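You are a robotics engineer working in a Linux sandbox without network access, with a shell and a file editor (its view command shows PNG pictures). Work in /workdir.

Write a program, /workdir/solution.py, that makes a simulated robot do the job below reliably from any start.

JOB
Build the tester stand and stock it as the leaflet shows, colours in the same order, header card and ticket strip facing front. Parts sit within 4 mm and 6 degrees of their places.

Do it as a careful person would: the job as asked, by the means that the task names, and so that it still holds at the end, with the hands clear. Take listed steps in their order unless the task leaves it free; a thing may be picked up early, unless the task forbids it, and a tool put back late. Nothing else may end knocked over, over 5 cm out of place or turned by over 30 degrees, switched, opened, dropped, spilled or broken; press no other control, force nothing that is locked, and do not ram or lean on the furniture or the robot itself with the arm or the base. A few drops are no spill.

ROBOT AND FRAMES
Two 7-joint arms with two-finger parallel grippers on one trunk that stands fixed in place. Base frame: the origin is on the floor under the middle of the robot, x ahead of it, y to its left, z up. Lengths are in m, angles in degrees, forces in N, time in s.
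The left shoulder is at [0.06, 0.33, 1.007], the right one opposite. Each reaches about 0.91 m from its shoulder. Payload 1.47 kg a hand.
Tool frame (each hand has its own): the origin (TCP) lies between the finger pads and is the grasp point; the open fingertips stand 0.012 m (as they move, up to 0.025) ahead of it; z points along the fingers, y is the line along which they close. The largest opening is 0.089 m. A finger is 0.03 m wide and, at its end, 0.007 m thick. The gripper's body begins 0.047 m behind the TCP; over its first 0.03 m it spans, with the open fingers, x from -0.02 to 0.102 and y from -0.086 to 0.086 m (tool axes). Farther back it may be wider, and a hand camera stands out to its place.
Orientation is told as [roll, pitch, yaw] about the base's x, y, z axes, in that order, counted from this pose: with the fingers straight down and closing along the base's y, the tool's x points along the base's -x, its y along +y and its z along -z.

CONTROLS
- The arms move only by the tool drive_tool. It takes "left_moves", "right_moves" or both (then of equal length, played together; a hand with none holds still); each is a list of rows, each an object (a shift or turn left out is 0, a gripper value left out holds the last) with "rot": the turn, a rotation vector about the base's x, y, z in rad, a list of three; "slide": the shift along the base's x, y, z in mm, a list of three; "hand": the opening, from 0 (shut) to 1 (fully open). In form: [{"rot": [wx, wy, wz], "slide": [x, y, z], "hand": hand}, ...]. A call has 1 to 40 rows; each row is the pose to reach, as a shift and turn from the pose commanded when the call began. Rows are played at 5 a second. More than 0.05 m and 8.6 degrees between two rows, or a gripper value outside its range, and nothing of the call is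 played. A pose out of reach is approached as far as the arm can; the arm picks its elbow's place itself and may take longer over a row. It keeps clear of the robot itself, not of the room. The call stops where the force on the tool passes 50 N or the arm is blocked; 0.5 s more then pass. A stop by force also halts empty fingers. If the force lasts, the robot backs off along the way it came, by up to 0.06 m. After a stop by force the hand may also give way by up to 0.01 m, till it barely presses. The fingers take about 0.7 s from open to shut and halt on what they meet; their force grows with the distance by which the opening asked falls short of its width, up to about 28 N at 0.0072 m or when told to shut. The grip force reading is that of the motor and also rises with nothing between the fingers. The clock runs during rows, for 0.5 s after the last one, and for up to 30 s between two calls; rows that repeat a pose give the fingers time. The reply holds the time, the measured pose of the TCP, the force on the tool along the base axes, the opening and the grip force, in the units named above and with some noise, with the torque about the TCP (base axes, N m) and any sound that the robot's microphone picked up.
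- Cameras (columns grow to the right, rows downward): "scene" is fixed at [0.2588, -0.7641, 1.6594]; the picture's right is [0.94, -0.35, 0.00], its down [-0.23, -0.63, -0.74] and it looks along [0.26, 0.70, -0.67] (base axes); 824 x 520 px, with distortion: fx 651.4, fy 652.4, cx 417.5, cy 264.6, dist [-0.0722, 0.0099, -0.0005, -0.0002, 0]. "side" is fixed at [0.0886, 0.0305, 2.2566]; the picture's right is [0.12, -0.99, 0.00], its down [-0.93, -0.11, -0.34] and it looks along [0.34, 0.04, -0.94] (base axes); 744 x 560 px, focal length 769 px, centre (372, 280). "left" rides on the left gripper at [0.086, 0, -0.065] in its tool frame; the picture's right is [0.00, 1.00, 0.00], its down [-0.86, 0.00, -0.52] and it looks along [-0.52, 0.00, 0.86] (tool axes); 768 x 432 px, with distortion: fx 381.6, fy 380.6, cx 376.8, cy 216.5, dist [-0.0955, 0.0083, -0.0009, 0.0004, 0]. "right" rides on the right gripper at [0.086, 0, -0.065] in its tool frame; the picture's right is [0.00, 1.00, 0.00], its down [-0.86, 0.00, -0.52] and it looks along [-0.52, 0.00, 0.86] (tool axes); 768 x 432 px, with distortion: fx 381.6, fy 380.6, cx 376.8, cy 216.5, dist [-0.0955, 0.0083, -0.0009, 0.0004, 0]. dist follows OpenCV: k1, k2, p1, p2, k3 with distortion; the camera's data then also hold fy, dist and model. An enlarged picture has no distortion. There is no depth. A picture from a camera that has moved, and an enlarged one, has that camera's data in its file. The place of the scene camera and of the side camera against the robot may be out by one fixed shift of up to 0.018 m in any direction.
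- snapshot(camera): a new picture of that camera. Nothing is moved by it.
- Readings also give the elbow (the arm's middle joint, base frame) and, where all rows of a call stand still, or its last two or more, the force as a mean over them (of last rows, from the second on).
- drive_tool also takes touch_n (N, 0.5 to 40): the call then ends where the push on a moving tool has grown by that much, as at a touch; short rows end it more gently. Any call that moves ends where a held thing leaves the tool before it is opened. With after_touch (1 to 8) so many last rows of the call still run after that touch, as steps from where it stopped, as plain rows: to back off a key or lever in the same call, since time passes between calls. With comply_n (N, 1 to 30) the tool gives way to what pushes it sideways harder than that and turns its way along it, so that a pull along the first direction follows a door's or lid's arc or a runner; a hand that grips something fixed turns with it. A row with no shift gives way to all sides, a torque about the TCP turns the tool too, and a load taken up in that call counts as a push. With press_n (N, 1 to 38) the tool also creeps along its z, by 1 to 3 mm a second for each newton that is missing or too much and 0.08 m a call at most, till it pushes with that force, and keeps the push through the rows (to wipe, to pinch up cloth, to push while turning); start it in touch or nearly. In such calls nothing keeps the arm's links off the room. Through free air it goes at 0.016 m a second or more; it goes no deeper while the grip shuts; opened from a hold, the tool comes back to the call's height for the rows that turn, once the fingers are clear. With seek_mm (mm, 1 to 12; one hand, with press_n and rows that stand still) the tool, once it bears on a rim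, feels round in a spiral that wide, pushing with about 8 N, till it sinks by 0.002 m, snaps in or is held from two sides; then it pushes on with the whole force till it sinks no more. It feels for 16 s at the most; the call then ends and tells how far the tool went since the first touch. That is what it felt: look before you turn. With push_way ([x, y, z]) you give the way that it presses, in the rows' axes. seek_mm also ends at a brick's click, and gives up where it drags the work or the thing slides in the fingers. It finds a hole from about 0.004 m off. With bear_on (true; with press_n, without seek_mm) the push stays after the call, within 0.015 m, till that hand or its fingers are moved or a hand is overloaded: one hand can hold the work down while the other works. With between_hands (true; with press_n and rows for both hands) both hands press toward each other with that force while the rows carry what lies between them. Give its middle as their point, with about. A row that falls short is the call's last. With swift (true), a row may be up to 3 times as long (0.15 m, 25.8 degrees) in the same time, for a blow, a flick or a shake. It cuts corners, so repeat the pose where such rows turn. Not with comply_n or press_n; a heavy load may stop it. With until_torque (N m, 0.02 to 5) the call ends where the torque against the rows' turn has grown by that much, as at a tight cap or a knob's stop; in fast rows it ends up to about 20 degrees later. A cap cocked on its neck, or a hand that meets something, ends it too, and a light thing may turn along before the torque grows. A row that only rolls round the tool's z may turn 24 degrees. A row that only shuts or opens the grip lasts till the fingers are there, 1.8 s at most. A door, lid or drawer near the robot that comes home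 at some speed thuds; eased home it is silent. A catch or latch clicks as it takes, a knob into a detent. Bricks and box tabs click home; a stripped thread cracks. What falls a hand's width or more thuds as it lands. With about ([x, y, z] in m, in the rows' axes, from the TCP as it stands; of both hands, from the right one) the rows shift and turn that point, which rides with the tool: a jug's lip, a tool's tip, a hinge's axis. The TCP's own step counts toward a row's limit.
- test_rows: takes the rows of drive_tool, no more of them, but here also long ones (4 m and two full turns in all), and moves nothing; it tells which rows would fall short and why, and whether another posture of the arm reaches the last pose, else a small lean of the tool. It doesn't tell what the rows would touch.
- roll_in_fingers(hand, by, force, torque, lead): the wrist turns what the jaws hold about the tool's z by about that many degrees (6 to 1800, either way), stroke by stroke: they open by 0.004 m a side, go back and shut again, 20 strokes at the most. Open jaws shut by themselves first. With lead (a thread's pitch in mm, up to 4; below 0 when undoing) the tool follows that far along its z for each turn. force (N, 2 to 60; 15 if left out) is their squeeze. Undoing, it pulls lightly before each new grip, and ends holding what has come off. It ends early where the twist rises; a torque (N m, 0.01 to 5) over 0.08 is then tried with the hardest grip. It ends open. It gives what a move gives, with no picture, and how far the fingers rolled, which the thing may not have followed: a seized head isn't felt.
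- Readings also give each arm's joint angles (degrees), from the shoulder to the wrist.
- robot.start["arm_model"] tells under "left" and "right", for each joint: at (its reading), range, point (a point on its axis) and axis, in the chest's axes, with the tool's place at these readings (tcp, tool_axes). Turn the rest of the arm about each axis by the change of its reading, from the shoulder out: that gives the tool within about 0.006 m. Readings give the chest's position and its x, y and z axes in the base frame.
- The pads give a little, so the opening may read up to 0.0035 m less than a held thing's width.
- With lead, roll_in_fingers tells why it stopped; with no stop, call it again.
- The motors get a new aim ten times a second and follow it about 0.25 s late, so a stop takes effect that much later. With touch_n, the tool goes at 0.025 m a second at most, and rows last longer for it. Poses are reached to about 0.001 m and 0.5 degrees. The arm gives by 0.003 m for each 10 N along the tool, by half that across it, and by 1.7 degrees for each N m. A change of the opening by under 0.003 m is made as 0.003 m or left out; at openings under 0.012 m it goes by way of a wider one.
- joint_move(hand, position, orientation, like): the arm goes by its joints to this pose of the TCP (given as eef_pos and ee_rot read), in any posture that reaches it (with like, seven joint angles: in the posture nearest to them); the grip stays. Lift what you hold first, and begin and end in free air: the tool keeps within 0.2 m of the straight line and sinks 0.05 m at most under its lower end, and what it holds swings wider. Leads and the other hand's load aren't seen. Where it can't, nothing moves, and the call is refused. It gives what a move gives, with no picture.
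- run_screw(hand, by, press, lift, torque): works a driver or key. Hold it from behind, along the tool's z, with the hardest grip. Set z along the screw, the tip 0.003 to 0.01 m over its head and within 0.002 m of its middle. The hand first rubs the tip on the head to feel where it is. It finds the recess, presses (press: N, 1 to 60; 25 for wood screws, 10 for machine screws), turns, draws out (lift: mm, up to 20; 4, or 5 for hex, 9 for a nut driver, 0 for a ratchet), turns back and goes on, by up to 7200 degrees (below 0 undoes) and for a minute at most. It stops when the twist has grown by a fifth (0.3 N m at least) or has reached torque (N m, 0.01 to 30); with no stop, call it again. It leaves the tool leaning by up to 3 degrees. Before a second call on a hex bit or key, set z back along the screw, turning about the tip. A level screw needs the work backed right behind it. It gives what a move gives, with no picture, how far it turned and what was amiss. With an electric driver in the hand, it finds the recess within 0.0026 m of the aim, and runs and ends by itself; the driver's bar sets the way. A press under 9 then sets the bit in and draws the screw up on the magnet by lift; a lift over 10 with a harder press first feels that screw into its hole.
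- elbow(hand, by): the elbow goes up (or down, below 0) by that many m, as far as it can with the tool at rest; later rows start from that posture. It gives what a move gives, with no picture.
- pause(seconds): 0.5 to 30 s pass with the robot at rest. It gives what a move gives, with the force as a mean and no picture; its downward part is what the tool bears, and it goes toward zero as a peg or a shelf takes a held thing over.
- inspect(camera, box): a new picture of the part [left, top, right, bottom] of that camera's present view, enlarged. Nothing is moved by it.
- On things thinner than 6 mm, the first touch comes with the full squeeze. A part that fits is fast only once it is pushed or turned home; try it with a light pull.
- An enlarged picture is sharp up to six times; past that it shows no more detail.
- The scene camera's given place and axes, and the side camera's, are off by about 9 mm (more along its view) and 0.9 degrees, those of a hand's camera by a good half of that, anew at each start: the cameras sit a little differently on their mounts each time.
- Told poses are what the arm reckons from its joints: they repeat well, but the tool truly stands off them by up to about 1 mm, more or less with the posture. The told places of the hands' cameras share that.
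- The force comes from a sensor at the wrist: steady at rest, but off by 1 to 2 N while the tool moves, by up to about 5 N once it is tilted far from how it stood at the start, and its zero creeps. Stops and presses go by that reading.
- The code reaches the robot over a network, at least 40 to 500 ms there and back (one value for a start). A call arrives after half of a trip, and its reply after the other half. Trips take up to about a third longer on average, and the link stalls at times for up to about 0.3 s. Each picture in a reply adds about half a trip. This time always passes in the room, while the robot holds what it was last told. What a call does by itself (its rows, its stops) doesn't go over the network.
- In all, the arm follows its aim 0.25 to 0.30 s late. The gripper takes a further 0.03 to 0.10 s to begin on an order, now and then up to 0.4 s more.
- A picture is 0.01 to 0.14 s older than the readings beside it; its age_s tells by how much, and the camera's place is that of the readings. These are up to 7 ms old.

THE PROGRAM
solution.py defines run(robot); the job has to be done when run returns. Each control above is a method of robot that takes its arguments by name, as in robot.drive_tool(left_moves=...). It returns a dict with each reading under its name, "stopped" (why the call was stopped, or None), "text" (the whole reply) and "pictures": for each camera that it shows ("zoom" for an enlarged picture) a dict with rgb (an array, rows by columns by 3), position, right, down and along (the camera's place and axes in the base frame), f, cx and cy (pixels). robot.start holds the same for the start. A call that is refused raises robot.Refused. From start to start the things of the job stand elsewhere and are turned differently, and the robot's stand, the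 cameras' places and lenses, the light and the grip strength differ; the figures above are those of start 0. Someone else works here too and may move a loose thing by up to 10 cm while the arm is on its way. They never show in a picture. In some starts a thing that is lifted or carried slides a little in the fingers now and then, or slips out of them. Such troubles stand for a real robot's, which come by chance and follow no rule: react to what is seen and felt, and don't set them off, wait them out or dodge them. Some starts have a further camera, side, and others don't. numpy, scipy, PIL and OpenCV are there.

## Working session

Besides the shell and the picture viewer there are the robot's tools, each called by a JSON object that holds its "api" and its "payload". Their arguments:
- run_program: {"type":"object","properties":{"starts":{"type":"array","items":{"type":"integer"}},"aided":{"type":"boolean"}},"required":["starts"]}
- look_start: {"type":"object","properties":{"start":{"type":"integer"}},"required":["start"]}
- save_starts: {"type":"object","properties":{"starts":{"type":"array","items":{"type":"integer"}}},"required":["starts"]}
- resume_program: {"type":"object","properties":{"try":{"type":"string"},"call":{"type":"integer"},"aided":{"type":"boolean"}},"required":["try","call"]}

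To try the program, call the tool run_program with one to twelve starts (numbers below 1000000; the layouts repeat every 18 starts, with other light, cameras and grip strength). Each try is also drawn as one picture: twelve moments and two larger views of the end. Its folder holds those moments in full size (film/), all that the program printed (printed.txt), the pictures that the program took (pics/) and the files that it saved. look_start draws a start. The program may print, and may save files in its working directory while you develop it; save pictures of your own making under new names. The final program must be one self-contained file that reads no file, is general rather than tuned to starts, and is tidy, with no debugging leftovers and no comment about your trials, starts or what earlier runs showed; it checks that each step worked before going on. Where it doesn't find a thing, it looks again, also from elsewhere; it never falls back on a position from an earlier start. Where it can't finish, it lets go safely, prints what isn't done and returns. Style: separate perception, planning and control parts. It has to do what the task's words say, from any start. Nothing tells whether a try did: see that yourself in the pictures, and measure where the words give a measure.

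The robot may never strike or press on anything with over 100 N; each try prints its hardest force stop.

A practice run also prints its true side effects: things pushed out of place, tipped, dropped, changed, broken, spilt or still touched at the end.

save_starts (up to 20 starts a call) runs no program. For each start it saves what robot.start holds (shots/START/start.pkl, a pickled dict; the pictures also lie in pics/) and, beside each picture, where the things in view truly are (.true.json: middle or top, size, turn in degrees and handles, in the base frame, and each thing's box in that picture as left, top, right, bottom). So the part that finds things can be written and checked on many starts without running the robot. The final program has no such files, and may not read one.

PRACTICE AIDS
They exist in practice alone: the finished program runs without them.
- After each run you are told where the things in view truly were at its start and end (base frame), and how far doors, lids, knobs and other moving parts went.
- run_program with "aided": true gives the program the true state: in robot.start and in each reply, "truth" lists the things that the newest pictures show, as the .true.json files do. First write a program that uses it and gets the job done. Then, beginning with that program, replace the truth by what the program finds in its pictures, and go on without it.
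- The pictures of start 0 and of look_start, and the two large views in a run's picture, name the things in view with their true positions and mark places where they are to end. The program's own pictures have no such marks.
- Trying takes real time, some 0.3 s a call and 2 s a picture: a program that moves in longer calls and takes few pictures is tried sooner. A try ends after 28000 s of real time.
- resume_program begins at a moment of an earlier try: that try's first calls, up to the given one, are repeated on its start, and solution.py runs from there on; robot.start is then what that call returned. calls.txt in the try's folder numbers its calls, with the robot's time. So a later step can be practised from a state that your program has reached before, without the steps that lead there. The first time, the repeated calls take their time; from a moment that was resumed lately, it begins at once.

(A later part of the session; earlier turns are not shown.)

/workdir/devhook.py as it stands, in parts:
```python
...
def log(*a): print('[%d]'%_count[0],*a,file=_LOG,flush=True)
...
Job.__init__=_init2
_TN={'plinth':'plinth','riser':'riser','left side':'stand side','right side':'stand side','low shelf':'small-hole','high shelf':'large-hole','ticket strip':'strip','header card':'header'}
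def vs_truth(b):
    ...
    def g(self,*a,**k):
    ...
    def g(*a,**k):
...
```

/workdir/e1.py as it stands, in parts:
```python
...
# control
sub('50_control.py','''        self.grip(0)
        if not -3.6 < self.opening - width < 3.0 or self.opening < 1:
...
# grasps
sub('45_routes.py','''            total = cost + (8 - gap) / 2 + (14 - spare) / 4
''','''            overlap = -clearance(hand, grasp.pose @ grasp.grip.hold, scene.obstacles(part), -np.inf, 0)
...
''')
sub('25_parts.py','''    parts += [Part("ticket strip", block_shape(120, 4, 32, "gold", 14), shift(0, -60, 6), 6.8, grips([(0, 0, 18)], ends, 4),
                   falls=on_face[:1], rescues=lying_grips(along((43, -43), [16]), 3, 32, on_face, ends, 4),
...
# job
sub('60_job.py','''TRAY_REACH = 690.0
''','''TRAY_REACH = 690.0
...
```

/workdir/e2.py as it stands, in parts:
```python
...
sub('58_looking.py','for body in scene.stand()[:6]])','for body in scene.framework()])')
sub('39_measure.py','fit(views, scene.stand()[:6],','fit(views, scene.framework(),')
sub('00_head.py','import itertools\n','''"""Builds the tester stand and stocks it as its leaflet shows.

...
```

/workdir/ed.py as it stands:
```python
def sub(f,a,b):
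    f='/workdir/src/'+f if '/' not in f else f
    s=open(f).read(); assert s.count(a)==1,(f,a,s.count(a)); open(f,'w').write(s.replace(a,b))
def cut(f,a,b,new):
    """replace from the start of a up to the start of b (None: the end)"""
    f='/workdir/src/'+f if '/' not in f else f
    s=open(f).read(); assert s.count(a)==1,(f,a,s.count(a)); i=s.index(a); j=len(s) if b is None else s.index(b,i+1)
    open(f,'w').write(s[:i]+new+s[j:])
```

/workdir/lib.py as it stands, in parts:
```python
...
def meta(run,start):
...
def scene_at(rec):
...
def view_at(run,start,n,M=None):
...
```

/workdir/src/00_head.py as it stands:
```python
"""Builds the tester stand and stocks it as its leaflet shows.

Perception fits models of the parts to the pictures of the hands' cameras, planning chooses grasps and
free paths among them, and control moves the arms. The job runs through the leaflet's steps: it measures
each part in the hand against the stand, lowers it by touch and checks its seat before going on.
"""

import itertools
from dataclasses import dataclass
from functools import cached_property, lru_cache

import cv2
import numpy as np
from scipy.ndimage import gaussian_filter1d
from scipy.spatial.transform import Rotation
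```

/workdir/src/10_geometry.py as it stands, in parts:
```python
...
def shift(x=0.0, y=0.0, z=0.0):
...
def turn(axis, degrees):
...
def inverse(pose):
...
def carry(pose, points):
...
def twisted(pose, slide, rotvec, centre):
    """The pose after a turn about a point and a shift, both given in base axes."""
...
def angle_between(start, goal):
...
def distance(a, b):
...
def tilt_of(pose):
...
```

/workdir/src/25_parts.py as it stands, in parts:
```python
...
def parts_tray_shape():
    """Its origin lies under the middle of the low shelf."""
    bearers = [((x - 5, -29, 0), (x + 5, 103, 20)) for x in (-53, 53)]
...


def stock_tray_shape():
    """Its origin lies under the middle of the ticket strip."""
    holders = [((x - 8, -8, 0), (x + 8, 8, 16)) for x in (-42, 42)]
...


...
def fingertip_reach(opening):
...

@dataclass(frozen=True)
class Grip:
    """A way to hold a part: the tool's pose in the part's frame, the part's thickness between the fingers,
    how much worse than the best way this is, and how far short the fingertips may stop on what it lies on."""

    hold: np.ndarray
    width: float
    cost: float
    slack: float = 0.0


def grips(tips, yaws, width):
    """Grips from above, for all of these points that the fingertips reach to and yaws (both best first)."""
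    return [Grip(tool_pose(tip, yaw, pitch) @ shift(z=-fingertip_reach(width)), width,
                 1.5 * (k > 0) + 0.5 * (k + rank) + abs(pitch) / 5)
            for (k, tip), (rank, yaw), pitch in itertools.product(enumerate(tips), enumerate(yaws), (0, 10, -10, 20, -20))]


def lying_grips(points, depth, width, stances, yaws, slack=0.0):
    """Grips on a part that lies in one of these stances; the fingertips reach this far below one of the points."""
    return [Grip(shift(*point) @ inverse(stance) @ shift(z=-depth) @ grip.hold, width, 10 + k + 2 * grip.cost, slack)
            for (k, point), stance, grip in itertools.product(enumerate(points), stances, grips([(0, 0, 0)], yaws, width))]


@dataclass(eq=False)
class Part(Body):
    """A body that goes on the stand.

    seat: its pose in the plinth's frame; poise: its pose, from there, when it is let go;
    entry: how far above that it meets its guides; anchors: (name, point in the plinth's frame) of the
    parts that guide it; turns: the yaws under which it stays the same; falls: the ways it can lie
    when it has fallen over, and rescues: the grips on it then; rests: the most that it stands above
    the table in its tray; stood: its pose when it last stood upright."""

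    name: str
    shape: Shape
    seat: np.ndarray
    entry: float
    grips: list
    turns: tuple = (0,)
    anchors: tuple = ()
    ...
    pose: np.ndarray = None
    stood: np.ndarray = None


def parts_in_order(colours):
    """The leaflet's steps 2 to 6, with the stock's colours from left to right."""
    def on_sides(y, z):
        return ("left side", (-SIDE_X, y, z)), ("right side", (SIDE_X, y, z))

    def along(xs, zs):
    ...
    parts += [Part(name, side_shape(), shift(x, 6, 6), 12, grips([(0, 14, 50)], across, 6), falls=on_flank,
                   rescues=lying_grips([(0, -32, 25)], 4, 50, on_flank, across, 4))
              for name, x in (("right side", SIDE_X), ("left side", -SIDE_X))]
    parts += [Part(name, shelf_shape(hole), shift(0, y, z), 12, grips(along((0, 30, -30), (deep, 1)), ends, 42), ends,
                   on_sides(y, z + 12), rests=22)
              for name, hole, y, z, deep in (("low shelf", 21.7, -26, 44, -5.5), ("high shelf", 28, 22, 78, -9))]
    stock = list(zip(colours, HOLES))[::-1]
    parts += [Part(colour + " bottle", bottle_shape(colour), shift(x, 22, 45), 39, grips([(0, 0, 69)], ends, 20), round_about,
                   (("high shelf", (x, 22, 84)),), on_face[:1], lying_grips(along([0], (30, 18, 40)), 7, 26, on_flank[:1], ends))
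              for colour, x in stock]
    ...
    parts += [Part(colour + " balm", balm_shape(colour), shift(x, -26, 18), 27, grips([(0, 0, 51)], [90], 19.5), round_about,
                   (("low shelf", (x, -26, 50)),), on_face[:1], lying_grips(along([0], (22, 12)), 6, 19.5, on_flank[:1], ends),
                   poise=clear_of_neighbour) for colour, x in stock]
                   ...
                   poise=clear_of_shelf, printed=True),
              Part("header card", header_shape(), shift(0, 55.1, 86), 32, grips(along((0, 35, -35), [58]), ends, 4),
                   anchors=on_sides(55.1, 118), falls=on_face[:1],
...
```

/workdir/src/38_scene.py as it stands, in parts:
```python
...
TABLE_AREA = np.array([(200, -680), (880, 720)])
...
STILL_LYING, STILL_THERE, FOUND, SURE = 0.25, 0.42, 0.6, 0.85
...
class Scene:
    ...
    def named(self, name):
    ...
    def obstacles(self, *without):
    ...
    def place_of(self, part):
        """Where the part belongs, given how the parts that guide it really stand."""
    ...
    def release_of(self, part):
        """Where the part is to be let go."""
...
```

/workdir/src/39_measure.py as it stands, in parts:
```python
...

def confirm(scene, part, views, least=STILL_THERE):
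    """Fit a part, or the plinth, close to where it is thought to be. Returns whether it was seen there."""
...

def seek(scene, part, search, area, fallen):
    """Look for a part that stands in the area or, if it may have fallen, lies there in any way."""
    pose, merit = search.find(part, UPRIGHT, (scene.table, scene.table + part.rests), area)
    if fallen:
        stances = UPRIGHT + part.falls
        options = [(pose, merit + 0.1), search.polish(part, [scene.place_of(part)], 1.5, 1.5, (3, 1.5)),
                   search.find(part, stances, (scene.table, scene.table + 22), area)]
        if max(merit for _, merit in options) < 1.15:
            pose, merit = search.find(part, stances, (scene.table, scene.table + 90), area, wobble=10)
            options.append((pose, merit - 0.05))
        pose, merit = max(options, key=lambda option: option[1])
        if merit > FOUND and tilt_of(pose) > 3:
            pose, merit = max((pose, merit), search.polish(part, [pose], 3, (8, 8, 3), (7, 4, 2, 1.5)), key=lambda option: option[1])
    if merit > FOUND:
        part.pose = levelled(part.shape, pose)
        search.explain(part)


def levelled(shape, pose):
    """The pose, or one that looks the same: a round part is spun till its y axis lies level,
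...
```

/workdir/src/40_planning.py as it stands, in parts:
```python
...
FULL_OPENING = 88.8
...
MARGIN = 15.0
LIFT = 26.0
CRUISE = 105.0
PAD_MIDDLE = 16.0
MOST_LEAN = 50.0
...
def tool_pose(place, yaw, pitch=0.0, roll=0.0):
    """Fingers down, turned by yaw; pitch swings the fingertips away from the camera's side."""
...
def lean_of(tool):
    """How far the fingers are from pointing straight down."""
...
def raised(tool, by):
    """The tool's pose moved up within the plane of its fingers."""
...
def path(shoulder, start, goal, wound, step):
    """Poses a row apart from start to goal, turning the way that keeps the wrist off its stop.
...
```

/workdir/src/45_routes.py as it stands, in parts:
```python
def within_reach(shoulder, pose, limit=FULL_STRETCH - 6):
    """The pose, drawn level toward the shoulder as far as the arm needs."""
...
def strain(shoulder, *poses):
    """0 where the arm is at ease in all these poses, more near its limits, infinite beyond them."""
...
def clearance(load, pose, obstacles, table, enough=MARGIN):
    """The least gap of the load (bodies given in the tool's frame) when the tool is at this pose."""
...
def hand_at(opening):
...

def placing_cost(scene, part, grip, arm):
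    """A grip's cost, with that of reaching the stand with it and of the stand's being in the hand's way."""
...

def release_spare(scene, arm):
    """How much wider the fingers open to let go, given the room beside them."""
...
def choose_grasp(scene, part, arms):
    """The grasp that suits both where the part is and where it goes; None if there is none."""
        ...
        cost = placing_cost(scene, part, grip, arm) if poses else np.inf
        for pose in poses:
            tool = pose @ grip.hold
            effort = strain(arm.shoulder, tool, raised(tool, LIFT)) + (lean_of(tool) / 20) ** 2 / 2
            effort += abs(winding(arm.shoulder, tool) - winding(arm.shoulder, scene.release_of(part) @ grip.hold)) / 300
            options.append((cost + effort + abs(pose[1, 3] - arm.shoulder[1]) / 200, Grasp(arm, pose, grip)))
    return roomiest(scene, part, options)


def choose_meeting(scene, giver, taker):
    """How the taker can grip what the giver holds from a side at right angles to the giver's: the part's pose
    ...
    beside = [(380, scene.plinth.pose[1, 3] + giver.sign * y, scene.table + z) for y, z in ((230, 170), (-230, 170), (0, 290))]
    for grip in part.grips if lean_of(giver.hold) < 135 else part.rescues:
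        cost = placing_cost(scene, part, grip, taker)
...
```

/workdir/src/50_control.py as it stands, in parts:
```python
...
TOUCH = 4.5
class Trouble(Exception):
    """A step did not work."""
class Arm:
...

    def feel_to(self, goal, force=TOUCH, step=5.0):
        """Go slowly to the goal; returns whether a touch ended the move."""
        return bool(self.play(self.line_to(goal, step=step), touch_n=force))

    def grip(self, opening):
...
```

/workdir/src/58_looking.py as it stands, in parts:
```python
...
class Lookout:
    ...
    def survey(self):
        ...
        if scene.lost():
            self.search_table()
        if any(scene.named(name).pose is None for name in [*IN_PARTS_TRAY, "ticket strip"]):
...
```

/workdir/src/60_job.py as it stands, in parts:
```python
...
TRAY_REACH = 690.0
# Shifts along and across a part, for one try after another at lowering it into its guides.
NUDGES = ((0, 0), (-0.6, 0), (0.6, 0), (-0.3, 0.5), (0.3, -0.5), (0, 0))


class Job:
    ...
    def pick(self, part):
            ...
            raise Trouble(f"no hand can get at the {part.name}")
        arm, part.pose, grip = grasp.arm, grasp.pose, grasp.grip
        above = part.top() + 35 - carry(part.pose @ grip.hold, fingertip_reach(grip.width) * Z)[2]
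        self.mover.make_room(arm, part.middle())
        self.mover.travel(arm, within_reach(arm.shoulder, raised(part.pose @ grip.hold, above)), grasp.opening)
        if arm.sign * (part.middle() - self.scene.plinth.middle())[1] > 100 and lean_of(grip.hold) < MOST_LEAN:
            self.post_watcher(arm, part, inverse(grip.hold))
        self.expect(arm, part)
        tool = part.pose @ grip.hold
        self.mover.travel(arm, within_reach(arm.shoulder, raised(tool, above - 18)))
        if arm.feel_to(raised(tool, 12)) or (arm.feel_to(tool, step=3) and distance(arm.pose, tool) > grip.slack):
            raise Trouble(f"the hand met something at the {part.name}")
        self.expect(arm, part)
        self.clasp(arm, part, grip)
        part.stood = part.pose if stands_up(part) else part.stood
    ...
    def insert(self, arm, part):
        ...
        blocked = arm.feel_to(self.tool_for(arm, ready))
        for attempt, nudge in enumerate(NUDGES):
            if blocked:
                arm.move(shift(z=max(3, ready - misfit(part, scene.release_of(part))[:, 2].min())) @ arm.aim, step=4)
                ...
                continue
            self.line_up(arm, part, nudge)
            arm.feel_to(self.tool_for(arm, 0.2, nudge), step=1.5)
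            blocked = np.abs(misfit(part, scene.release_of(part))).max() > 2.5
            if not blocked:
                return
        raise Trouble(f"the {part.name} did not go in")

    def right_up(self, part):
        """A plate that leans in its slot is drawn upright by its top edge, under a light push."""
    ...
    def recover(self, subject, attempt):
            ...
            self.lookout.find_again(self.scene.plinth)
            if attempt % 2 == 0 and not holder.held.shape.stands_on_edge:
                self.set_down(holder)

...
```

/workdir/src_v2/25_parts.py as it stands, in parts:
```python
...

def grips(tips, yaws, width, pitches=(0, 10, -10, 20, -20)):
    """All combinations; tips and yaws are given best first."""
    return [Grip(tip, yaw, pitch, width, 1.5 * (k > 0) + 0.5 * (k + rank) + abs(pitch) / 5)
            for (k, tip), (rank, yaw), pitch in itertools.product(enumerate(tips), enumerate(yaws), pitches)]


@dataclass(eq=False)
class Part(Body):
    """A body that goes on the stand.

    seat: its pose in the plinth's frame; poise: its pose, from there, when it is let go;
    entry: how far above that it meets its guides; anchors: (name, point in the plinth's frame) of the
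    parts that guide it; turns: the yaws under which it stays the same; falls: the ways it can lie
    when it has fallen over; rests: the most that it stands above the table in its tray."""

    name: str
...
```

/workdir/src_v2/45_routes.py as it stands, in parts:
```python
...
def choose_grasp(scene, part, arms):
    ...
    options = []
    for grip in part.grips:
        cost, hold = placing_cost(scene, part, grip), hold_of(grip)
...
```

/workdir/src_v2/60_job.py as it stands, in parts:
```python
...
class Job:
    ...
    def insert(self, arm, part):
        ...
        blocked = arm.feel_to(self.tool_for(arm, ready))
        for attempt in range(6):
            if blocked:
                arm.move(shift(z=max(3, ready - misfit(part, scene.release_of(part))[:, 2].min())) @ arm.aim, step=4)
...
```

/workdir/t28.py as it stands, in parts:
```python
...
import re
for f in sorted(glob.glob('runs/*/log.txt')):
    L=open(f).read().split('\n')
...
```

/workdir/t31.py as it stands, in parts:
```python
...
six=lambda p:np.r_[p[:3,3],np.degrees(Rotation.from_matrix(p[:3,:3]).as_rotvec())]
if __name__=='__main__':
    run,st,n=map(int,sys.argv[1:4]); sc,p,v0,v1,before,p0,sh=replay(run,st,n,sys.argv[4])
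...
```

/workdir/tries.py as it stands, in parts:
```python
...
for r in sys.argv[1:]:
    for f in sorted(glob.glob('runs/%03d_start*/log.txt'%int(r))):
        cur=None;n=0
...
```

View /workdir/view/a.png

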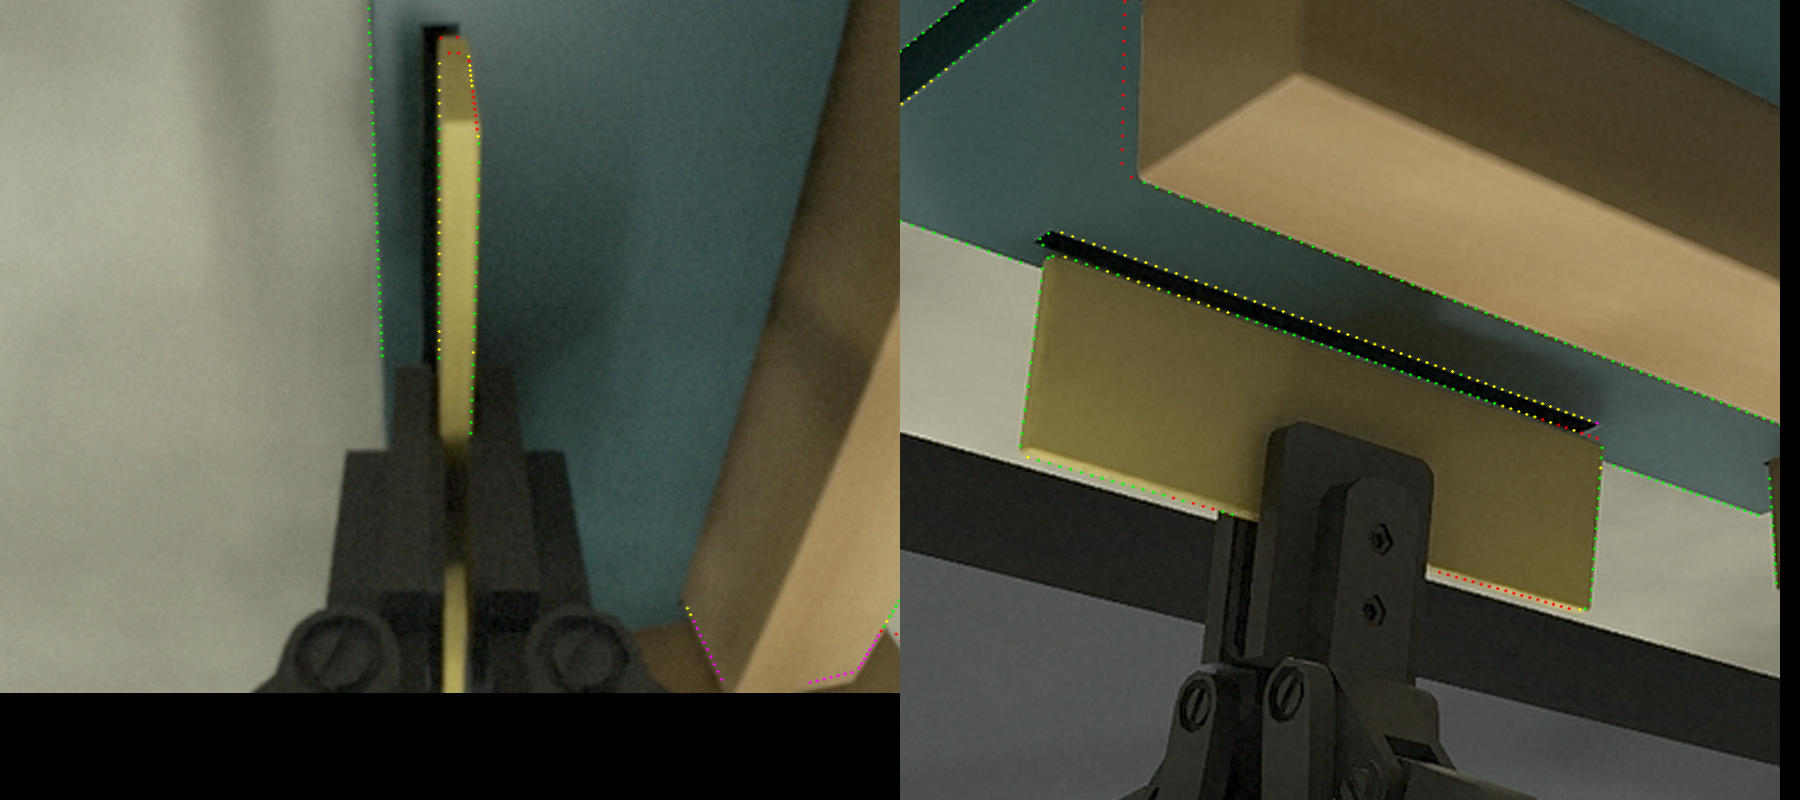

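```bash
cd /workdir && cat > e4.py <<'E'
from ed import *
sub('60_job.py','''# Shifts along and across a part, for one try after another at lowering it into its guides.
NUDGES = ((0, 0), (-0.6, 0), (0.6, 0), (-0.3, 0.5), (0.3, -0.5), (0, 0))
''','')
sub('60_job.py','''        for attempt, nudge in enumerate(NUDGES):
''','''        for attempt in range(6):
''')
sub('60_job.py','''            self.line_up(arm, part, nudge)
''','''            nudge = nudge_after(part.misses)
            self.line_up(arm, part, nudge)
''')
sub('60_job.py','''            if not blocked:
                return
        raise Trouble(f"the {part.name} did not go in")
''','''            if not blocked:
                return
            part.misses += 1
        raise Trouble(f"the {part.name} did not go in")
''')
sub('25_parts.py','''stood: its pose when it last stood upright."""''','''stood: its pose when it last stood upright; misses: how often it caught
    on its guides."""''')
sub('25_parts.py','''    stood: np.ndarray = None
''','''    stood: np.ndarray = None
    misses: int = 0
''')
sub('45_routes.py','''def release_spare(''','''def nudge_after(misses):
    """How far to aim aside, along and across a part that has caught on its guides: on a widening spiral."""
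    step = misses % 12
    return 0.42 * np.sqrt(step) * np.array([np.cos(0.74 + 2.4 * step), np.sin(0.74 + 2.4 * step)])


def release_spare(''')
E
python3 e4.py; cat > t32.py <<'E'
"""offline seek of fallen parts on recorded views"""
from lib import *
import re,time
TN={'riser':'riser','left side':'stand side','right side':'stand side','low shelf':'small-hole','high shelf':'large-hole','ticket strip':'strip','header card':'header'}
def cases(runs):
    for run in runs:
        for d in sorted(glob.glob('runs/%03d_start*'%run)):
            st=int(d.split('start')[1]); seen=set(); prev=''
            for l in open(d+'/log.txt'):
                m=re.match(r"\[(\d+)\]   seek (.*?) \[.*T\[.*\] t(\d+)",l)
                if 'search_table' in l: prev='t'
                if 'revise' in l: prev='r'
                if m and prev=='r' and int(m[3])>2 and (m[2],m[3]) not in seen:
                    seen.add((m[2],m[3])); yield run,st,int(m[1]),m[2]
def load_case(run,st,n,name,_c={}):
    if (run,st) not in _c: _c.clear(); _c[run,st]=meta(run,st)
    M=_c[run,st]; ns=[r['n'] for r in M if 'k' in r and r['n']<=n][-3:]
    views=[view_at(run,st,k,M) for k in ns]; sc=scene_at([r for r in M if r['n']>n][0]); 
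    order=[k.split()[0] for k in views[0].rec['state']['poses'] if 'bottle' in k][::-1]; P={p.name:p for p in parts_in_order(order)}
    for p in sc.parts: p.seat,p.anchors=P[p.name].seat,P[p.name].anchors
    p=sc.named(name); key=TN.get(name) or name.replace(' bottle',' tester').replace(' balm',' lip')
    T=[t for v in views for t in v.rec['truth'] if key in t['name']]
    t=min(T,key=lambda t:np.linalg.norm(1000*np.array(t['centre'])-p.middle())) if T and p.pose is not None else None
    return sc,p,views,t,M
if __name__=='__main__':
  for run,st,n,name in cases(map(int,sys.argv[1:])):
    sc,p,views,t,M=load_case(run,st,n,name)
    if t is None: continue
    old=p.pose; place=p.middle(); p.pose=None; t0=time.process_time()
    seek(sc,p,Search(views,sc.obstacles()),np.clip(place[:2]+[[-200],[200]],*TABLE_AREA),True)
    f=lambda pose:'None' if pose is None else 'err %4.1f tilt %3.0f'%(np.linalg.norm(p.at(pose).middle()-1000*np.array(t['centre'])),90-abs(90-tilt_of(pose)))
    print(run,st,n,name,'true',90-abs(90-t['tilt']),'| old',f(old),'| new',f(p.pose),'%.1fs'%(time.process_time()-t0),flush=True)
E
python3 - <<'E'
import sys; sys.path.insert(0,'/workdir')
from ed import *
sub('39_measure.py','''            pose, merit = max((pose, merit), search.polish(part, [pose], 3, (8, 8, 3), (7, 4, 2, 1.5)), key=lambda option: option[1])
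''','''            pose, merit = search.polish(part, tippings(part.at(pose)), 5, (8, 8, 3), (7, 4, 2, 1.5))
''')
sub('39_measure.py','''def confirm(scene''','''def tippings(body):
    """The pose of a fallen body, and the same tipped either way about the axis that pictures show least."""
    axis = body.pose[:3, 1] if body.shape.barrels else body.pose[:3, body.shape.sizes.argmax()]
    return [twisted(body.pose, 0, np.radians(angle) * axis, body.middle()) for angle in (0, 14, -14, 28, -28)]


def confirm(scene''')
sub('39_measure.py','''            pose, merit = search.polish(part, tippings(part.at(pose)), 5,''','''            pose, merit = search.polish(part, tippings(part.at(levelled(part.shape, pose))), 5,''')
E
timeout 560 python3 t32.py 22 23 24
```

```text
22 0 118 left side true 34 | old err  1.6 tilt  33 | new err  1.6 tilt  33 2.6s
22 0 198 ticket strip true 79 | old err  2.8 tilt  90 | new err  2.1 tilt  74 1.3s
22 0 217 ticket strip true 64 | old err  7.2 tilt  90 | new err  2.4 tilt  59 2.0s
22 0 271 header card true 77 | old err  1.5 tilt  76 | new err 23.9 tilt  77 3.1s
22 0 327 header card true 90 | old err  2.3 tilt  90 | new err  2.3 tilt  90 1.8s
22 0 375 header card true 71 | old err  1.7 tilt  70 | new err  1.7 tilt  70 3.1s
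22 1 233 yellow bottle true 90 | old err  1.0 tilt  90 | new err  1.0 tilt  90 1.2s
22 1 294 green bottle true 90 | old err  3.1 tilt  90 | new err  3.5 tilt  87 1.0s
22 1 358 blue balm true 90 | old err  1.7 tilt  90 | new err  1.7 tilt  88 1.9s
22 2 268 yellow bottle true 21 | old err  2.0 tilt  21 | new err  2.0 tilt  21 1.8s
22 2 438 yellow balm true 90 | old err  1.1 tilt  90 | new err  1.2 tilt  89 1.2s
22 3 201 left side true 90 | old err  2.0 tilt  90 | new err  2.0 tilt  90 1.7s
22 3 258 ticket strip true 54 | old err  1.5 tilt  54 | new err  1.5 tilt  53 2.0s
22 3 320 header card true 77 | old err  1.5 tilt  77 | new err  1.5 tilt  77 2.9s
22 3 366 header card true 90 | old err  1.8 tilt  90 | new err  1.7 tilt  90 1.8s
22 4 269 green bottle true 44 | old err  4.0 tilt  44 | new err  3.9 tilt  44 1.7s
22 4 269 blue balm true 90 | old err  2.8 tilt  90 | new err  3.0 tilt  90 1.1s
22 4 465 yellow balm true 76 | old err  2.0 tilt  76 | new err  1.9 tilt  76 1.7s
22 5 407 yellow balm true 74 | old err  1.7 tilt  74 | new err  1.7 tilt  74 1.7s
23 46 431 ticket strip true 81 | old err  1.6 tilt  76 | new err  1.6 tilt  77 1.3s
24 0 271 blue bottle true 90 | old err  3.2 tilt  89 | new err  3.2 tilt  89 1.2s
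24 0 324 green bottle true 90 | old err  2.5 tilt  89 | new err  2.5 tilt  89 1.0s
24 0 377 yellow bottle true 90 | old err  1.2 tilt  88 | new err  1.2 tilt  88 1.2s
24 0 430 red bottle true 90 | old err  2.1 tilt  90 | new err  2.1 tilt  90 1.1s
24 0 537 green balm true 90 | old err  2.5 tilt  89 | new err  2.5 tilt  88 1.2s
24 0 618 red balm true 90 | old err  2.0 tilt  90 | new err  2.0 tilt  90 1.1s
24 0 690 ticket strip true 8 | old err  5.0 tilt   0 | new err  5.0 tilt   0 1.1s
24 1 112 right side true 72 | old err  1.8 tilt  71 | new err  1.8 tilt  71 2.5s
24 1 205 ticket strip true 64 | old err  4.1 tilt  83 | new err  1.2 tilt  63 1.2s
24 10 155 left side true 5 | old err  1.0 tilt   3 | new err  1.0 tilt   3 2.3s
24 10 303 blue bottle true 71 | old err  1.2 tilt  70 | new err  1.2 tilt  70 1.7s
24 10 490 blue balm true 90 | old err  0.7 tilt  90 | new err  0.7 tilt  88 1.4s
24 10 627 ticket strip true 64 | old err  1.6 tilt  62 | new err  1.8 tilt  64 1.9s
24 13 60 riser true 90 | old err  2.1 tilt   0 | new err  2.1 tilt   0 1.3s
24 13 109 right side true 8 | old err  1.8 tilt   8 | new err  1.8 tilt   8 2.7s
24 13 116 left side true 8 | old err  1.9 tilt   8 | new err  1.9 tilt   8 2.8s
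24 15 110 right side true 71 | old err  0.8 tilt  71 | new err  0.7 tilt  71 2.7s
24 15 182 ticket strip true 10 | old err  3.4 tilt   8 | new err  4.1 tilt   9 2.2s
24 4 93 right side true 8 | old err  0.4 tilt   8 | new err  0.4 tilt   8 3.0s
24 4 225 ticket strip true 10 | old err  1.5 tilt   9 | new err  1.5 tilt   9 2.0s
24 6 143 left side true 77 | old err  0.9 tilt  76 | new err  0.9 tilt  76 2.7s
24 8 154 left side true 74 | old err  1.7 tilt  74 | new err  1.8 tilt  75 2.5s
```

```bash
cd /workdir && cat > t33.py <<'E'
from t32 import *
sc,p,views,t,M=load_case(22,0,271,'header card'); old=p.pose; place=p.middle(); p.pose=None
s=Search(views,sc.obstacles()); area=np.clip(place[:2]+[[-200],[200]],*TABLE_AREA)
print('old',s.polish(p,[old],3,3,(3,1.5))[1])
for k in range(4):
    pose,m=s.find(p,UPRIGHT+p.falls,(sc.table,sc.table+90),area,wobble=10); print(m,p.at(pose).middle()-1000*np.array(t['centre']),tilt_of(pose))
E
python3 t33.py
```

```text
old 1.2518538833197774
0.8799190550260265 [  8.8   -6.19 -12.84] 86.78092959375995
1.02333976688692 [-1.98 -5.76 -5.68] 93.0300963713954
0.9490686230884375 [ -0.93  18.73 -13.92] 78.98920659748617
1.2546363781789602 [-0.89  1.18  0.22] 76.43560787177243
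```

```bash
cd /workdir && cat > e5.py <<'E'
from ed import *
cut('39_measure.py','def seek(scene','def levelled(','''def seek(scene, part, search, area, fallen):
    """Look for a part that stands in the area or, if it may have fallen, lies there in any way."""
    pose, merit = search.find(part, UPRIGHT, (scene.table, scene.table + part.rests), area)
    if fallen:
        options = [(pose, merit + 0.08), search.polish(part, [scene.place_of(part)], 1.5, 1.5, (3, 1.5))]
        for wobble, highest in ((0, 22), (10, 90), (10, 40), (10, 60)):
            if wobble == 0 or max(merit for _, merit in options) < 1.15:
                pose, merit = search.find(part, UPRIGHT + part.falls, (scene.table, scene.table + highest), area, wobble)
                if merit > FOUND:
                    tipped = tippings(part.at(levelled(part.shape, pose)))
                    options += [(pose, merit - 0.003 * wobble), search.polish(part, tipped, 6, (8, 8, 4), (12, 7, 4, 2, 1.5))]
        pose, merit = max(options, key=lambda option: option[1])
    if merit > FOUND:
        part.pose = levelled(part.shape, pose)
        search.explain(part)


''')
E
python3 e5.py; timeout 560 python3 t32.py 22 23 24 | awk '{print}' | sed 's/ticket //; s/ card//' | awk -F'|' '{split($3,a," "); split($1,b," "); tt=b[length(b)]; if (a[3]>3.2 || (a[5]-tt)^2>9) print}'
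```

```text
22 0 198 strip true 79 | old err  2.8 tilt  90 | new err  2.1 tilt  75 1.4s
22 0 217 strip true 64 | old err  7.2 tilt  90 | new err  2.3 tilt  59 3.8s
22 4 269 green bottle true 44 | old err  4.0 tilt  44 | new err  4.0 tilt  44 2.3s
23 46 431 strip true 81 | old err  1.6 tilt  76 | new err  1.6 tilt  77 1.5s
24 0 690 strip true 8 | old err  5.0 tilt   0 | new err  5.0 tilt   0 1.3s
24 13 60 riser true 90 | old err  2.1 tilt   0 | new err  2.1 tilt   0 1.6s
24 15 182 strip true 10 | old err  3.4 tilt   8 | new err  3.4 tilt   8 4.2s
```

```bash
cd /workdir && cat > e6.py <<'E'
from ed import *
cut('25_parts.py','def grips(tips','@dataclass(eq=False)','''def grips(tips, yaws, width, pitches=(0, 10, -10, 20, -20)):
    """Grips from above, for all of these points that the fingertips reach to and yaws (both best first)."""
    return [Grip(tool_pose(tip, yaw, pitch) @ shift(z=-fingertip_reach(width)), width,
                 1.5 * (k > 0) + 0.5 * (k + rank) + abs(pitch) / 5)
            for (k, tip), (rank, yaw), pitch in itertools.product(enumerate(tips), enumerate(yaws), pitches)]


def lying_grips(points, depth, width, stances, yaws, slack):
    """Grips on a part that lies in one of these stances; the fingertips reach this far below one of the points."""
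    from_above = grips([(0, 0, 0)], yaws, width, (0, 10, -10, 20, -20, 35, -35))
    return [Grip(shift(*point) @ inverse(stance) @ shift(z=-depth) @ grip.hold, width, 10 + k + 2 * grip.cost, slack)
            for (k, point), stance, grip in itertools.product(enumerate(points), stances, from_above)]


''')
sub('25_parts.py','''                   rescues=lying_grips([(0, -32, 25)], 4, 50, on_flank, across, 4))
''','''                   rescues=(lying_grips([(0, -32, 25)], 4, 50, on_flank, across, 4) + lying_grips([(0, 24, 62)], 4, 64, on_flank, ends, 4)
                            + lying_grips([(0, 48, 96)], 4, 16, on_flank, ends, 4)))
''')
sub('25_parts.py','lying_grips(along([0], (30, 18, 40)), 7, 26, on_flank[:1], ends))','lying_grips(along([0], (30, 18, 40)), 7, 26, on_flank[:1], ends, 5))')
sub('25_parts.py','lying_grips(along([0], (22, 12)), 6, 19.5, on_flank[:1], ends),','lying_grips(along([0], (22, 12)), 6, 19.5, on_flank[:1], ends, 4),')
cut('45_routes.py','@dataclass\nclass Grasp','def placing_cost(','''@dataclass
class Grasp:
    """Which arm takes a part how; pose is the part's, among those that look alike, and
    approach is the tool's pose in the part's frame while the fingers are still open."""

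    arm: object
    pose: np.ndarray
    grip: Grip
    approach: np.ndarray
    opening: float = 0.0


def approaches(part, pose, grip):
    """The hold itself and, for a plate that leans, the hold set upright: shutting the fingers then rights the plate."""
    lean = np.degrees(np.arcsin(np.clip((pose @ grip.hold)[2, 1], -1, 1)))
    if grip.width > 8 or abs(lean) < 3:
        return [grip.hold]
    return [grip.hold, grip.hold @ shift(z=PAD_MIDDLE) @ turn(X, np.clip(lean, -10, 10)) @ shift(z=-PAD_MIDDLE)]


def roomiest(scene, part, options):
    """Of these (cost, grasp), the one that is best when the room for the open fingers counts too."""
    best, best_cost, obstacles = None, np.inf, scene.obstacles(part)
    for cost, grasp in sorted(options, key=lambda option: option[0]):
        deepest = grasp.pose @ grasp.approach
        tool = raised(deepest, grasp.grip.slack)
        for spare in (14, 8):
            if cost >= best_cost:
                return best
            opening = min(grasp.grip.width + spare, FULL_OPENING)
            hand = [hand_at(opening)]
            below = clearance([hand_at(grasp.grip.width + spare / 2)], tool, [], scene.table, 1)
            gap = min(clearance(hand, raised(tool, up), obstacles, -np.inf, 8) for up in (0, 20, 45))
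            total = cost + (8 - gap) / 2 + (14 - spare) / 4 - clearance(hand, deepest, obstacles, scene.table, 0)
            if min(gap, below) > 0.3 and total < best_cost:
                best, best_cost = replace(grasp, opening=opening), total
    return best


''')
sub('00_head.py','from dataclasses import dataclass','from dataclasses import dataclass, replace')
sub('45_routes.py','''        for pose in poses:
            tool = pose @ grip.hold
            effort = strain(arm.shoulder, tool, raised(tool, LIFT)) + (lean_of(tool) / 20) ** 2 / 2
            effort += abs(winding(arm.shoulder, tool) - winding(arm.shoulder, scene.release_of(part) @ grip.hold)) / 300
            options.append((cost + effort + abs(pose[1, 3] - arm.shoulder[1]) / 200, Grasp(arm, pose, grip)))
''','''        for pose in poses:
            for rank, approach in enumerate(approaches(pose, grip)):
                tool = pose @ approach
                effort = rank + strain(arm.shoulder, tool, raised(tool, STRAIGHT_IN)) + (lean_of(tool) / 20) ** 2 / 2
                effort += abs(winding(arm.shoulder, tool) - winding(arm.shoulder, scene.release_of(part) @ grip.hold)) / 300
                options.append((cost + effort + abs(pose[1, 3] - arm.shoulder[1]) / 200, Grasp(arm, pose, grip, approach)))
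''')
sub('45_routes.py','def approaches(part, pose, grip)','def approaches(pose, grip)')
sub('45_routes.py','for grip in part.grips if lean_of(giver.hold) < 135 else part.rescues:','for grip in part.grips:')
sub('40_planning.py','LIFT = 26.0\n','LIFT, STRAIGHT_IN = 26.0, 40.0\n')
cut('60_job.py','        arm, part.pose, grip = grasp.arm','        self.expect(arm, part)\n        self.clasp','''        arm, part.pose, grip = grasp.arm, grasp.pose, grasp.grip
        above = part.top() + 35 - carry(part.pose @ grasp.approach, fingertip_reach(grip.width) * Z)[2]
        self.mover.make_room(arm, part.middle())
        self.mover.travel(arm, within_reach(arm.shoulder, raised(part.pose @ grasp.approach, above)), grasp.opening)
        if arm.sign * (part.middle() - self.scene.plinth.middle())[1] > 100 and lean_of(grip.hold) < MOST_LEAN:
            self.post_watcher(arm, part, inverse(grip.hold))
        self.expect(arm, part)
        tool = part.pose @ grasp.approach
        self.mover.travel(arm, within_reach(arm.shoulder, raised(tool, above - 18)))
        met = arm.feel_to(raised(tool, min(above - 18, STRAIGHT_IN)), raised(tool, 12))
        if met or (arm.feel_to(tool, step=3) and distance(arm.pose, tool) > grip.slack + 1):
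            raise Trouble(f"the hand met something at the {part.name}")
''')
sub('50_control.py','''    def feel_to(self, goal, force=TOUCH, step=5.0):
        """Go slowly to the goal; returns whether a touch ended the move."""
        return bool(self.play(self.line_to(goal, step=step), touch_n=force))
''','''    def feel_to(self, *goals, force=TOUCH, step=5.0):
        """Go slowly to each of the goals; returns whether a touch ended the move."""
        return bool(self.play(self.line_to(*goals, step=step), touch_n=force))
''')
sub('60_job.py','''            if attempt % 2 == 0 and not holder.held.shape.stands_on_edge:
''','''            if attempt % 2 == 0 and holder.held_width > 8:
''')
E
python3 e6.py; cat > t34.py <<'E'
from t32 import *
class A:
    def __init__(s,side): s.side=side; s.sign=1 if side=='left' else -1; s.shoulder=np.array([60.,330*s.sign,1007])
arms=[A('left'),A('right')]
def test(sc,p):
    t0=time.process_time(); g=choose_grasp(sc,p,arms)
    if g is None: return 'NO GRASP'
    tool=g.pose@g.approach; s='%s w%.0f/%.0f cost %.0f lean %.0f holdlean %.0f skew %.0f tip %s'%(g.arm.side,g.grip.width,g.opening,g.grip.cost,lean_of(tool),lean_of(g.grip.hold),angle_between(g.approach,g.grip.hold),carry(g.grip.hold,fingertip_reach(g.grip.width)*Z).round())
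    if lean_of(g.grip.hold)>MOST_LEAN:
        a=g.arm; a.held=p; a.in_hand=inverse(g.grip.hold); a.hold=g.grip.hold; a.opening=g.grip.width
        m=choose_meeting(sc,a,arms[arms[0] is a]); s+=' NO MEETING' if m is None else ' meet cost %.0f'%m[2].cost
    return s+' %.1fs'%(time.process_time()-t0)
if __name__=='__main__':
  for run,st,n,name in cases(map(int,sys.argv[1:])):
    sc,p,views,t,M=load_case(run,st,n,name)
    if p.pose is None: continue
    print(run,st,n,name,'tilt %.0f'%tilt_of(p.pose),p.middle().round(),test(sc,p),flush=True)
E
timeout 560 python3 t34.py 22 23 24
```

```text
22 0 118 left side tilt 33 [665. 495. 792.] left w6/20 cost 0 lean 33 holdlean 0 skew 0 tip [ 0. 14. 50.] 0.0s
22 0 198 ticket strip tilt 90 [ 553. -114.  760.] right w32/46 cost 10 lean 0 holdlean 90 skew 0 tip [43. -3. 16.] meet cost 0 0.1s
22 0 217 ticket strip tilt 90 [ 558. -112.  759.] right w32/46 cost 10 lean 0 holdlean 90 skew 0 tip [43.  3. 16.] meet cost 0 0.1s
22 0 271 header card tilt 76 [693. 429. 763.] left w80/89 cost 12 lean 14 holdlean 90 skew 0 tip [20. -3. 40.] meet cost 2 0.1s
22 0 327 header card tilt 90 [ 419. -399.  743.] right w80/89 cost 10 lean 0 holdlean 90 skew 0 tip [45. -3. 40.] meet cost 0 0.1s
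22 0 375 header card tilt 70 [463. 442. 755.] NO GRASP
22 1 233 yellow bottle tilt 90 [799. -79. 754.] right w26/40 cost 11 lean 15 holdlean 90 skew 0 tip [ 7.  0. 18.] meet cost 0 0.6s
22 1 294 green bottle tilt 90 [ 609. -453.  755.] right w26/40 cost 10 lean 0 holdlean 90 skew 0 tip [ 7.  0. 30.] meet cost 0 0.6s
22 1 358 blue balm tilt 90 [494. -20. 750.] NO GRASP
22 2 268 yellow bottle tilt 21 [ 735. -247.  804.] right w20/34 cost 2 lean 11 holdlean 10 skew 0 tip [ 0.  0. 69.] 0.3s
22 2 438 yellow balm tilt 90 [ 642. -526.  750.] right w20/34 cost 10 lean 0 holdlean 90 skew 0 tip [ 6.  0. 22.] meet cost 0 0.3s
22 3 201 left side tilt 90 [656. 401. 770.] left w64/78 cost 10 lean 0 holdlean 90 skew 0 tip [ 4. 24. 62.] meet cost 0 0.1s
22 3 258 ticket strip tilt 126 [ 557. -210.  755.] NO GRASP
22 3 320 header card tilt 77 [704. 339. 765.] left w80/89 cost 14 lean 17 holdlean 90 skew 0 tip [45.  3. 40.] meet cost 2 0.1s
22 3 366 header card tilt 90 [ 510. -403.  742.] right w80/89 cost 10 lean 0 holdlean 90 skew 0 tip [45.  3. 40.] meet cost 0 0.1s
22 4 269 green bottle tilt 44 [ 706. -343.  788.] right w20/34 cost 4 lean 28 holdlean 20 skew 0 tip [ 0.  0. 69.] 0.2s
22 4 269 blue balm tilt 90 [ 717. -424.  752.] right w20/34 cost 10 lean 0 holdlean 90 skew 0 tip [ 6.  0. 22.] meet cost 0 0.3s
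22 4 465 yellow balm tilt 76 [ 587. -327.  763.] right w20/34 cost 11 lean 20 holdlean 90 skew 0 tip [ 6.  0. 22.] meet cost 0 0.4s
22 5 407 yellow balm tilt 74 [ 614. -364.  763.] right w20/28 cost 10 lean 22 holdlean 90 skew 0 tip [ 6.  0. 22.] meet cost 0 0.5s
23 46 431 ticket strip tilt 104 [ 623. -332.  758.] right w32/40 cost 16 lean 16 holdlean 90 skew 0 tip [20. -3. 16.] meet cost 4 0.3s
24 0 271 blue bottle tilt 91 [817. -68. 755.] NO GRASP
24 0 324 green bottle tilt 91 [ 852. -145.  754.] right w26/34 cost 10 lean 30 holdlean 90 skew 0 tip [ 7.  0. 30.] meet cost 0 0.8s
24 0 377 yellow bottle tilt 88 [767. -44. 753.] NO GRASP
24 0 430 red bottle tilt 90 [ 516. -346.  753.] right w26/40 cost 10 lean 0 holdlean 90 skew 0 tip [ 7.  0. 30.] meet cost 0 0.5s
24 0 537 green balm tilt 91 [644.  46. 751.] left w20/34 cost 10 lean 1 holdlean 90 skew 0 tip [ 6.  0. 22.] meet cost 0 0.5s
24 0 618 red balm tilt 90 [654. -64. 769.] right w20/34 cost 11 lean 0 holdlean 90 skew 0 tip [ 6.  0. 22.] meet cost 0 0.3s
24 0 690 ticket strip tilt 0 [338.  87. 759.] NO GRASP
24 1 112 right side tilt 71 [667. 419. 776.] left w16/30 cost 10 lean 19 holdlean 90 skew 0 tip [ 4. 48. 96.] NO MEETING 0.1s
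24 1 205 ticket strip tilt 97 [ 555. -220.  757.] right w32/46 cost 10 lean 7 holdlean 90 skew 0 tip [43.  3. 16.] meet cost 0 0.1s
24 10 155 left side tilt 3 [716. 310. 800.] left w6/20 cost 0 lean 3 holdlean 0 skew 0 tip [ 0. 14. 50.] 0.0s
24 10 303 blue bottle tilt 110 [ 806. -259.  764.] right w26/40 cost 25 lean 20 holdlean 125 skew 0 tip [ 7.  0. 30.] meet cost 4 0.4s
24 10 490 blue balm tilt 90 [561. -87. 750.] right w20/34 cost 11 lean 0 holdlean 90 skew 0 tip [ 6.  0. 22.] meet cost 0 0.3s
24 10 627 ticket strip tilt 62 [ 611. -326.  753.] right w32/46 cost 10 lean 28 holdlean 90 skew 0 tip [43.  3. 16.] meet cost 0 0.2s
24 13 60 riser tilt 0 [441. 444. 756.] left w34/48 cost 0 lean 0 holdlean 0 skew 0 tip [ 0.  0. 16.] 0.0s
24 13 109 right side tilt 8 [711. 398. 799.] left w6/14 cost 0 lean 0 holdlean 0 skew 8 tip [ 0. 14. 50.] 0.1s
24 13 116 left side tilt 8 [711. 397. 799.] left w6/14 cost 0 lean 0 holdlean 0 skew 8 tip [ 0. 14. 50.] 0.1s
24 15 110 right side tilt 71 [664. 419. 775.] left w16/30 cost 10 lean 19 holdlean 90 skew 0 tip [ 4. 48. 96.] NO MEETING 0.1s
24 15 182 ticket strip tilt 8 [ 572. -225.  762.] right w4/18 cost 0 lean 8 holdlean 0 skew 0 tip [ 0.  0. 18.] 0.1s
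24 4 93 right side tilt 8 [721. 419. 800.] left w6/20 cost 0 lean 0 holdlean 0 skew 8 tip [ 0. 14. 50.] 0.1s
24 4 225 ticket strip tilt 171 [ 577. -224.  760.] NO GRASP
24 6 143 left side tilt 76 [660. 519. 772.] left w16/30 cost 10 lean 14 holdlean 90 skew 0 tip [ 4. 48. 96.] NO MEETING 0.1s
24 8 154 left side tilt 74 [662. 288. 773.] left w16/30 cost 10 lean 16 holdlean 90 skew 0 tip [ 4. 48. 96.] NO MEETING 0.1s
```

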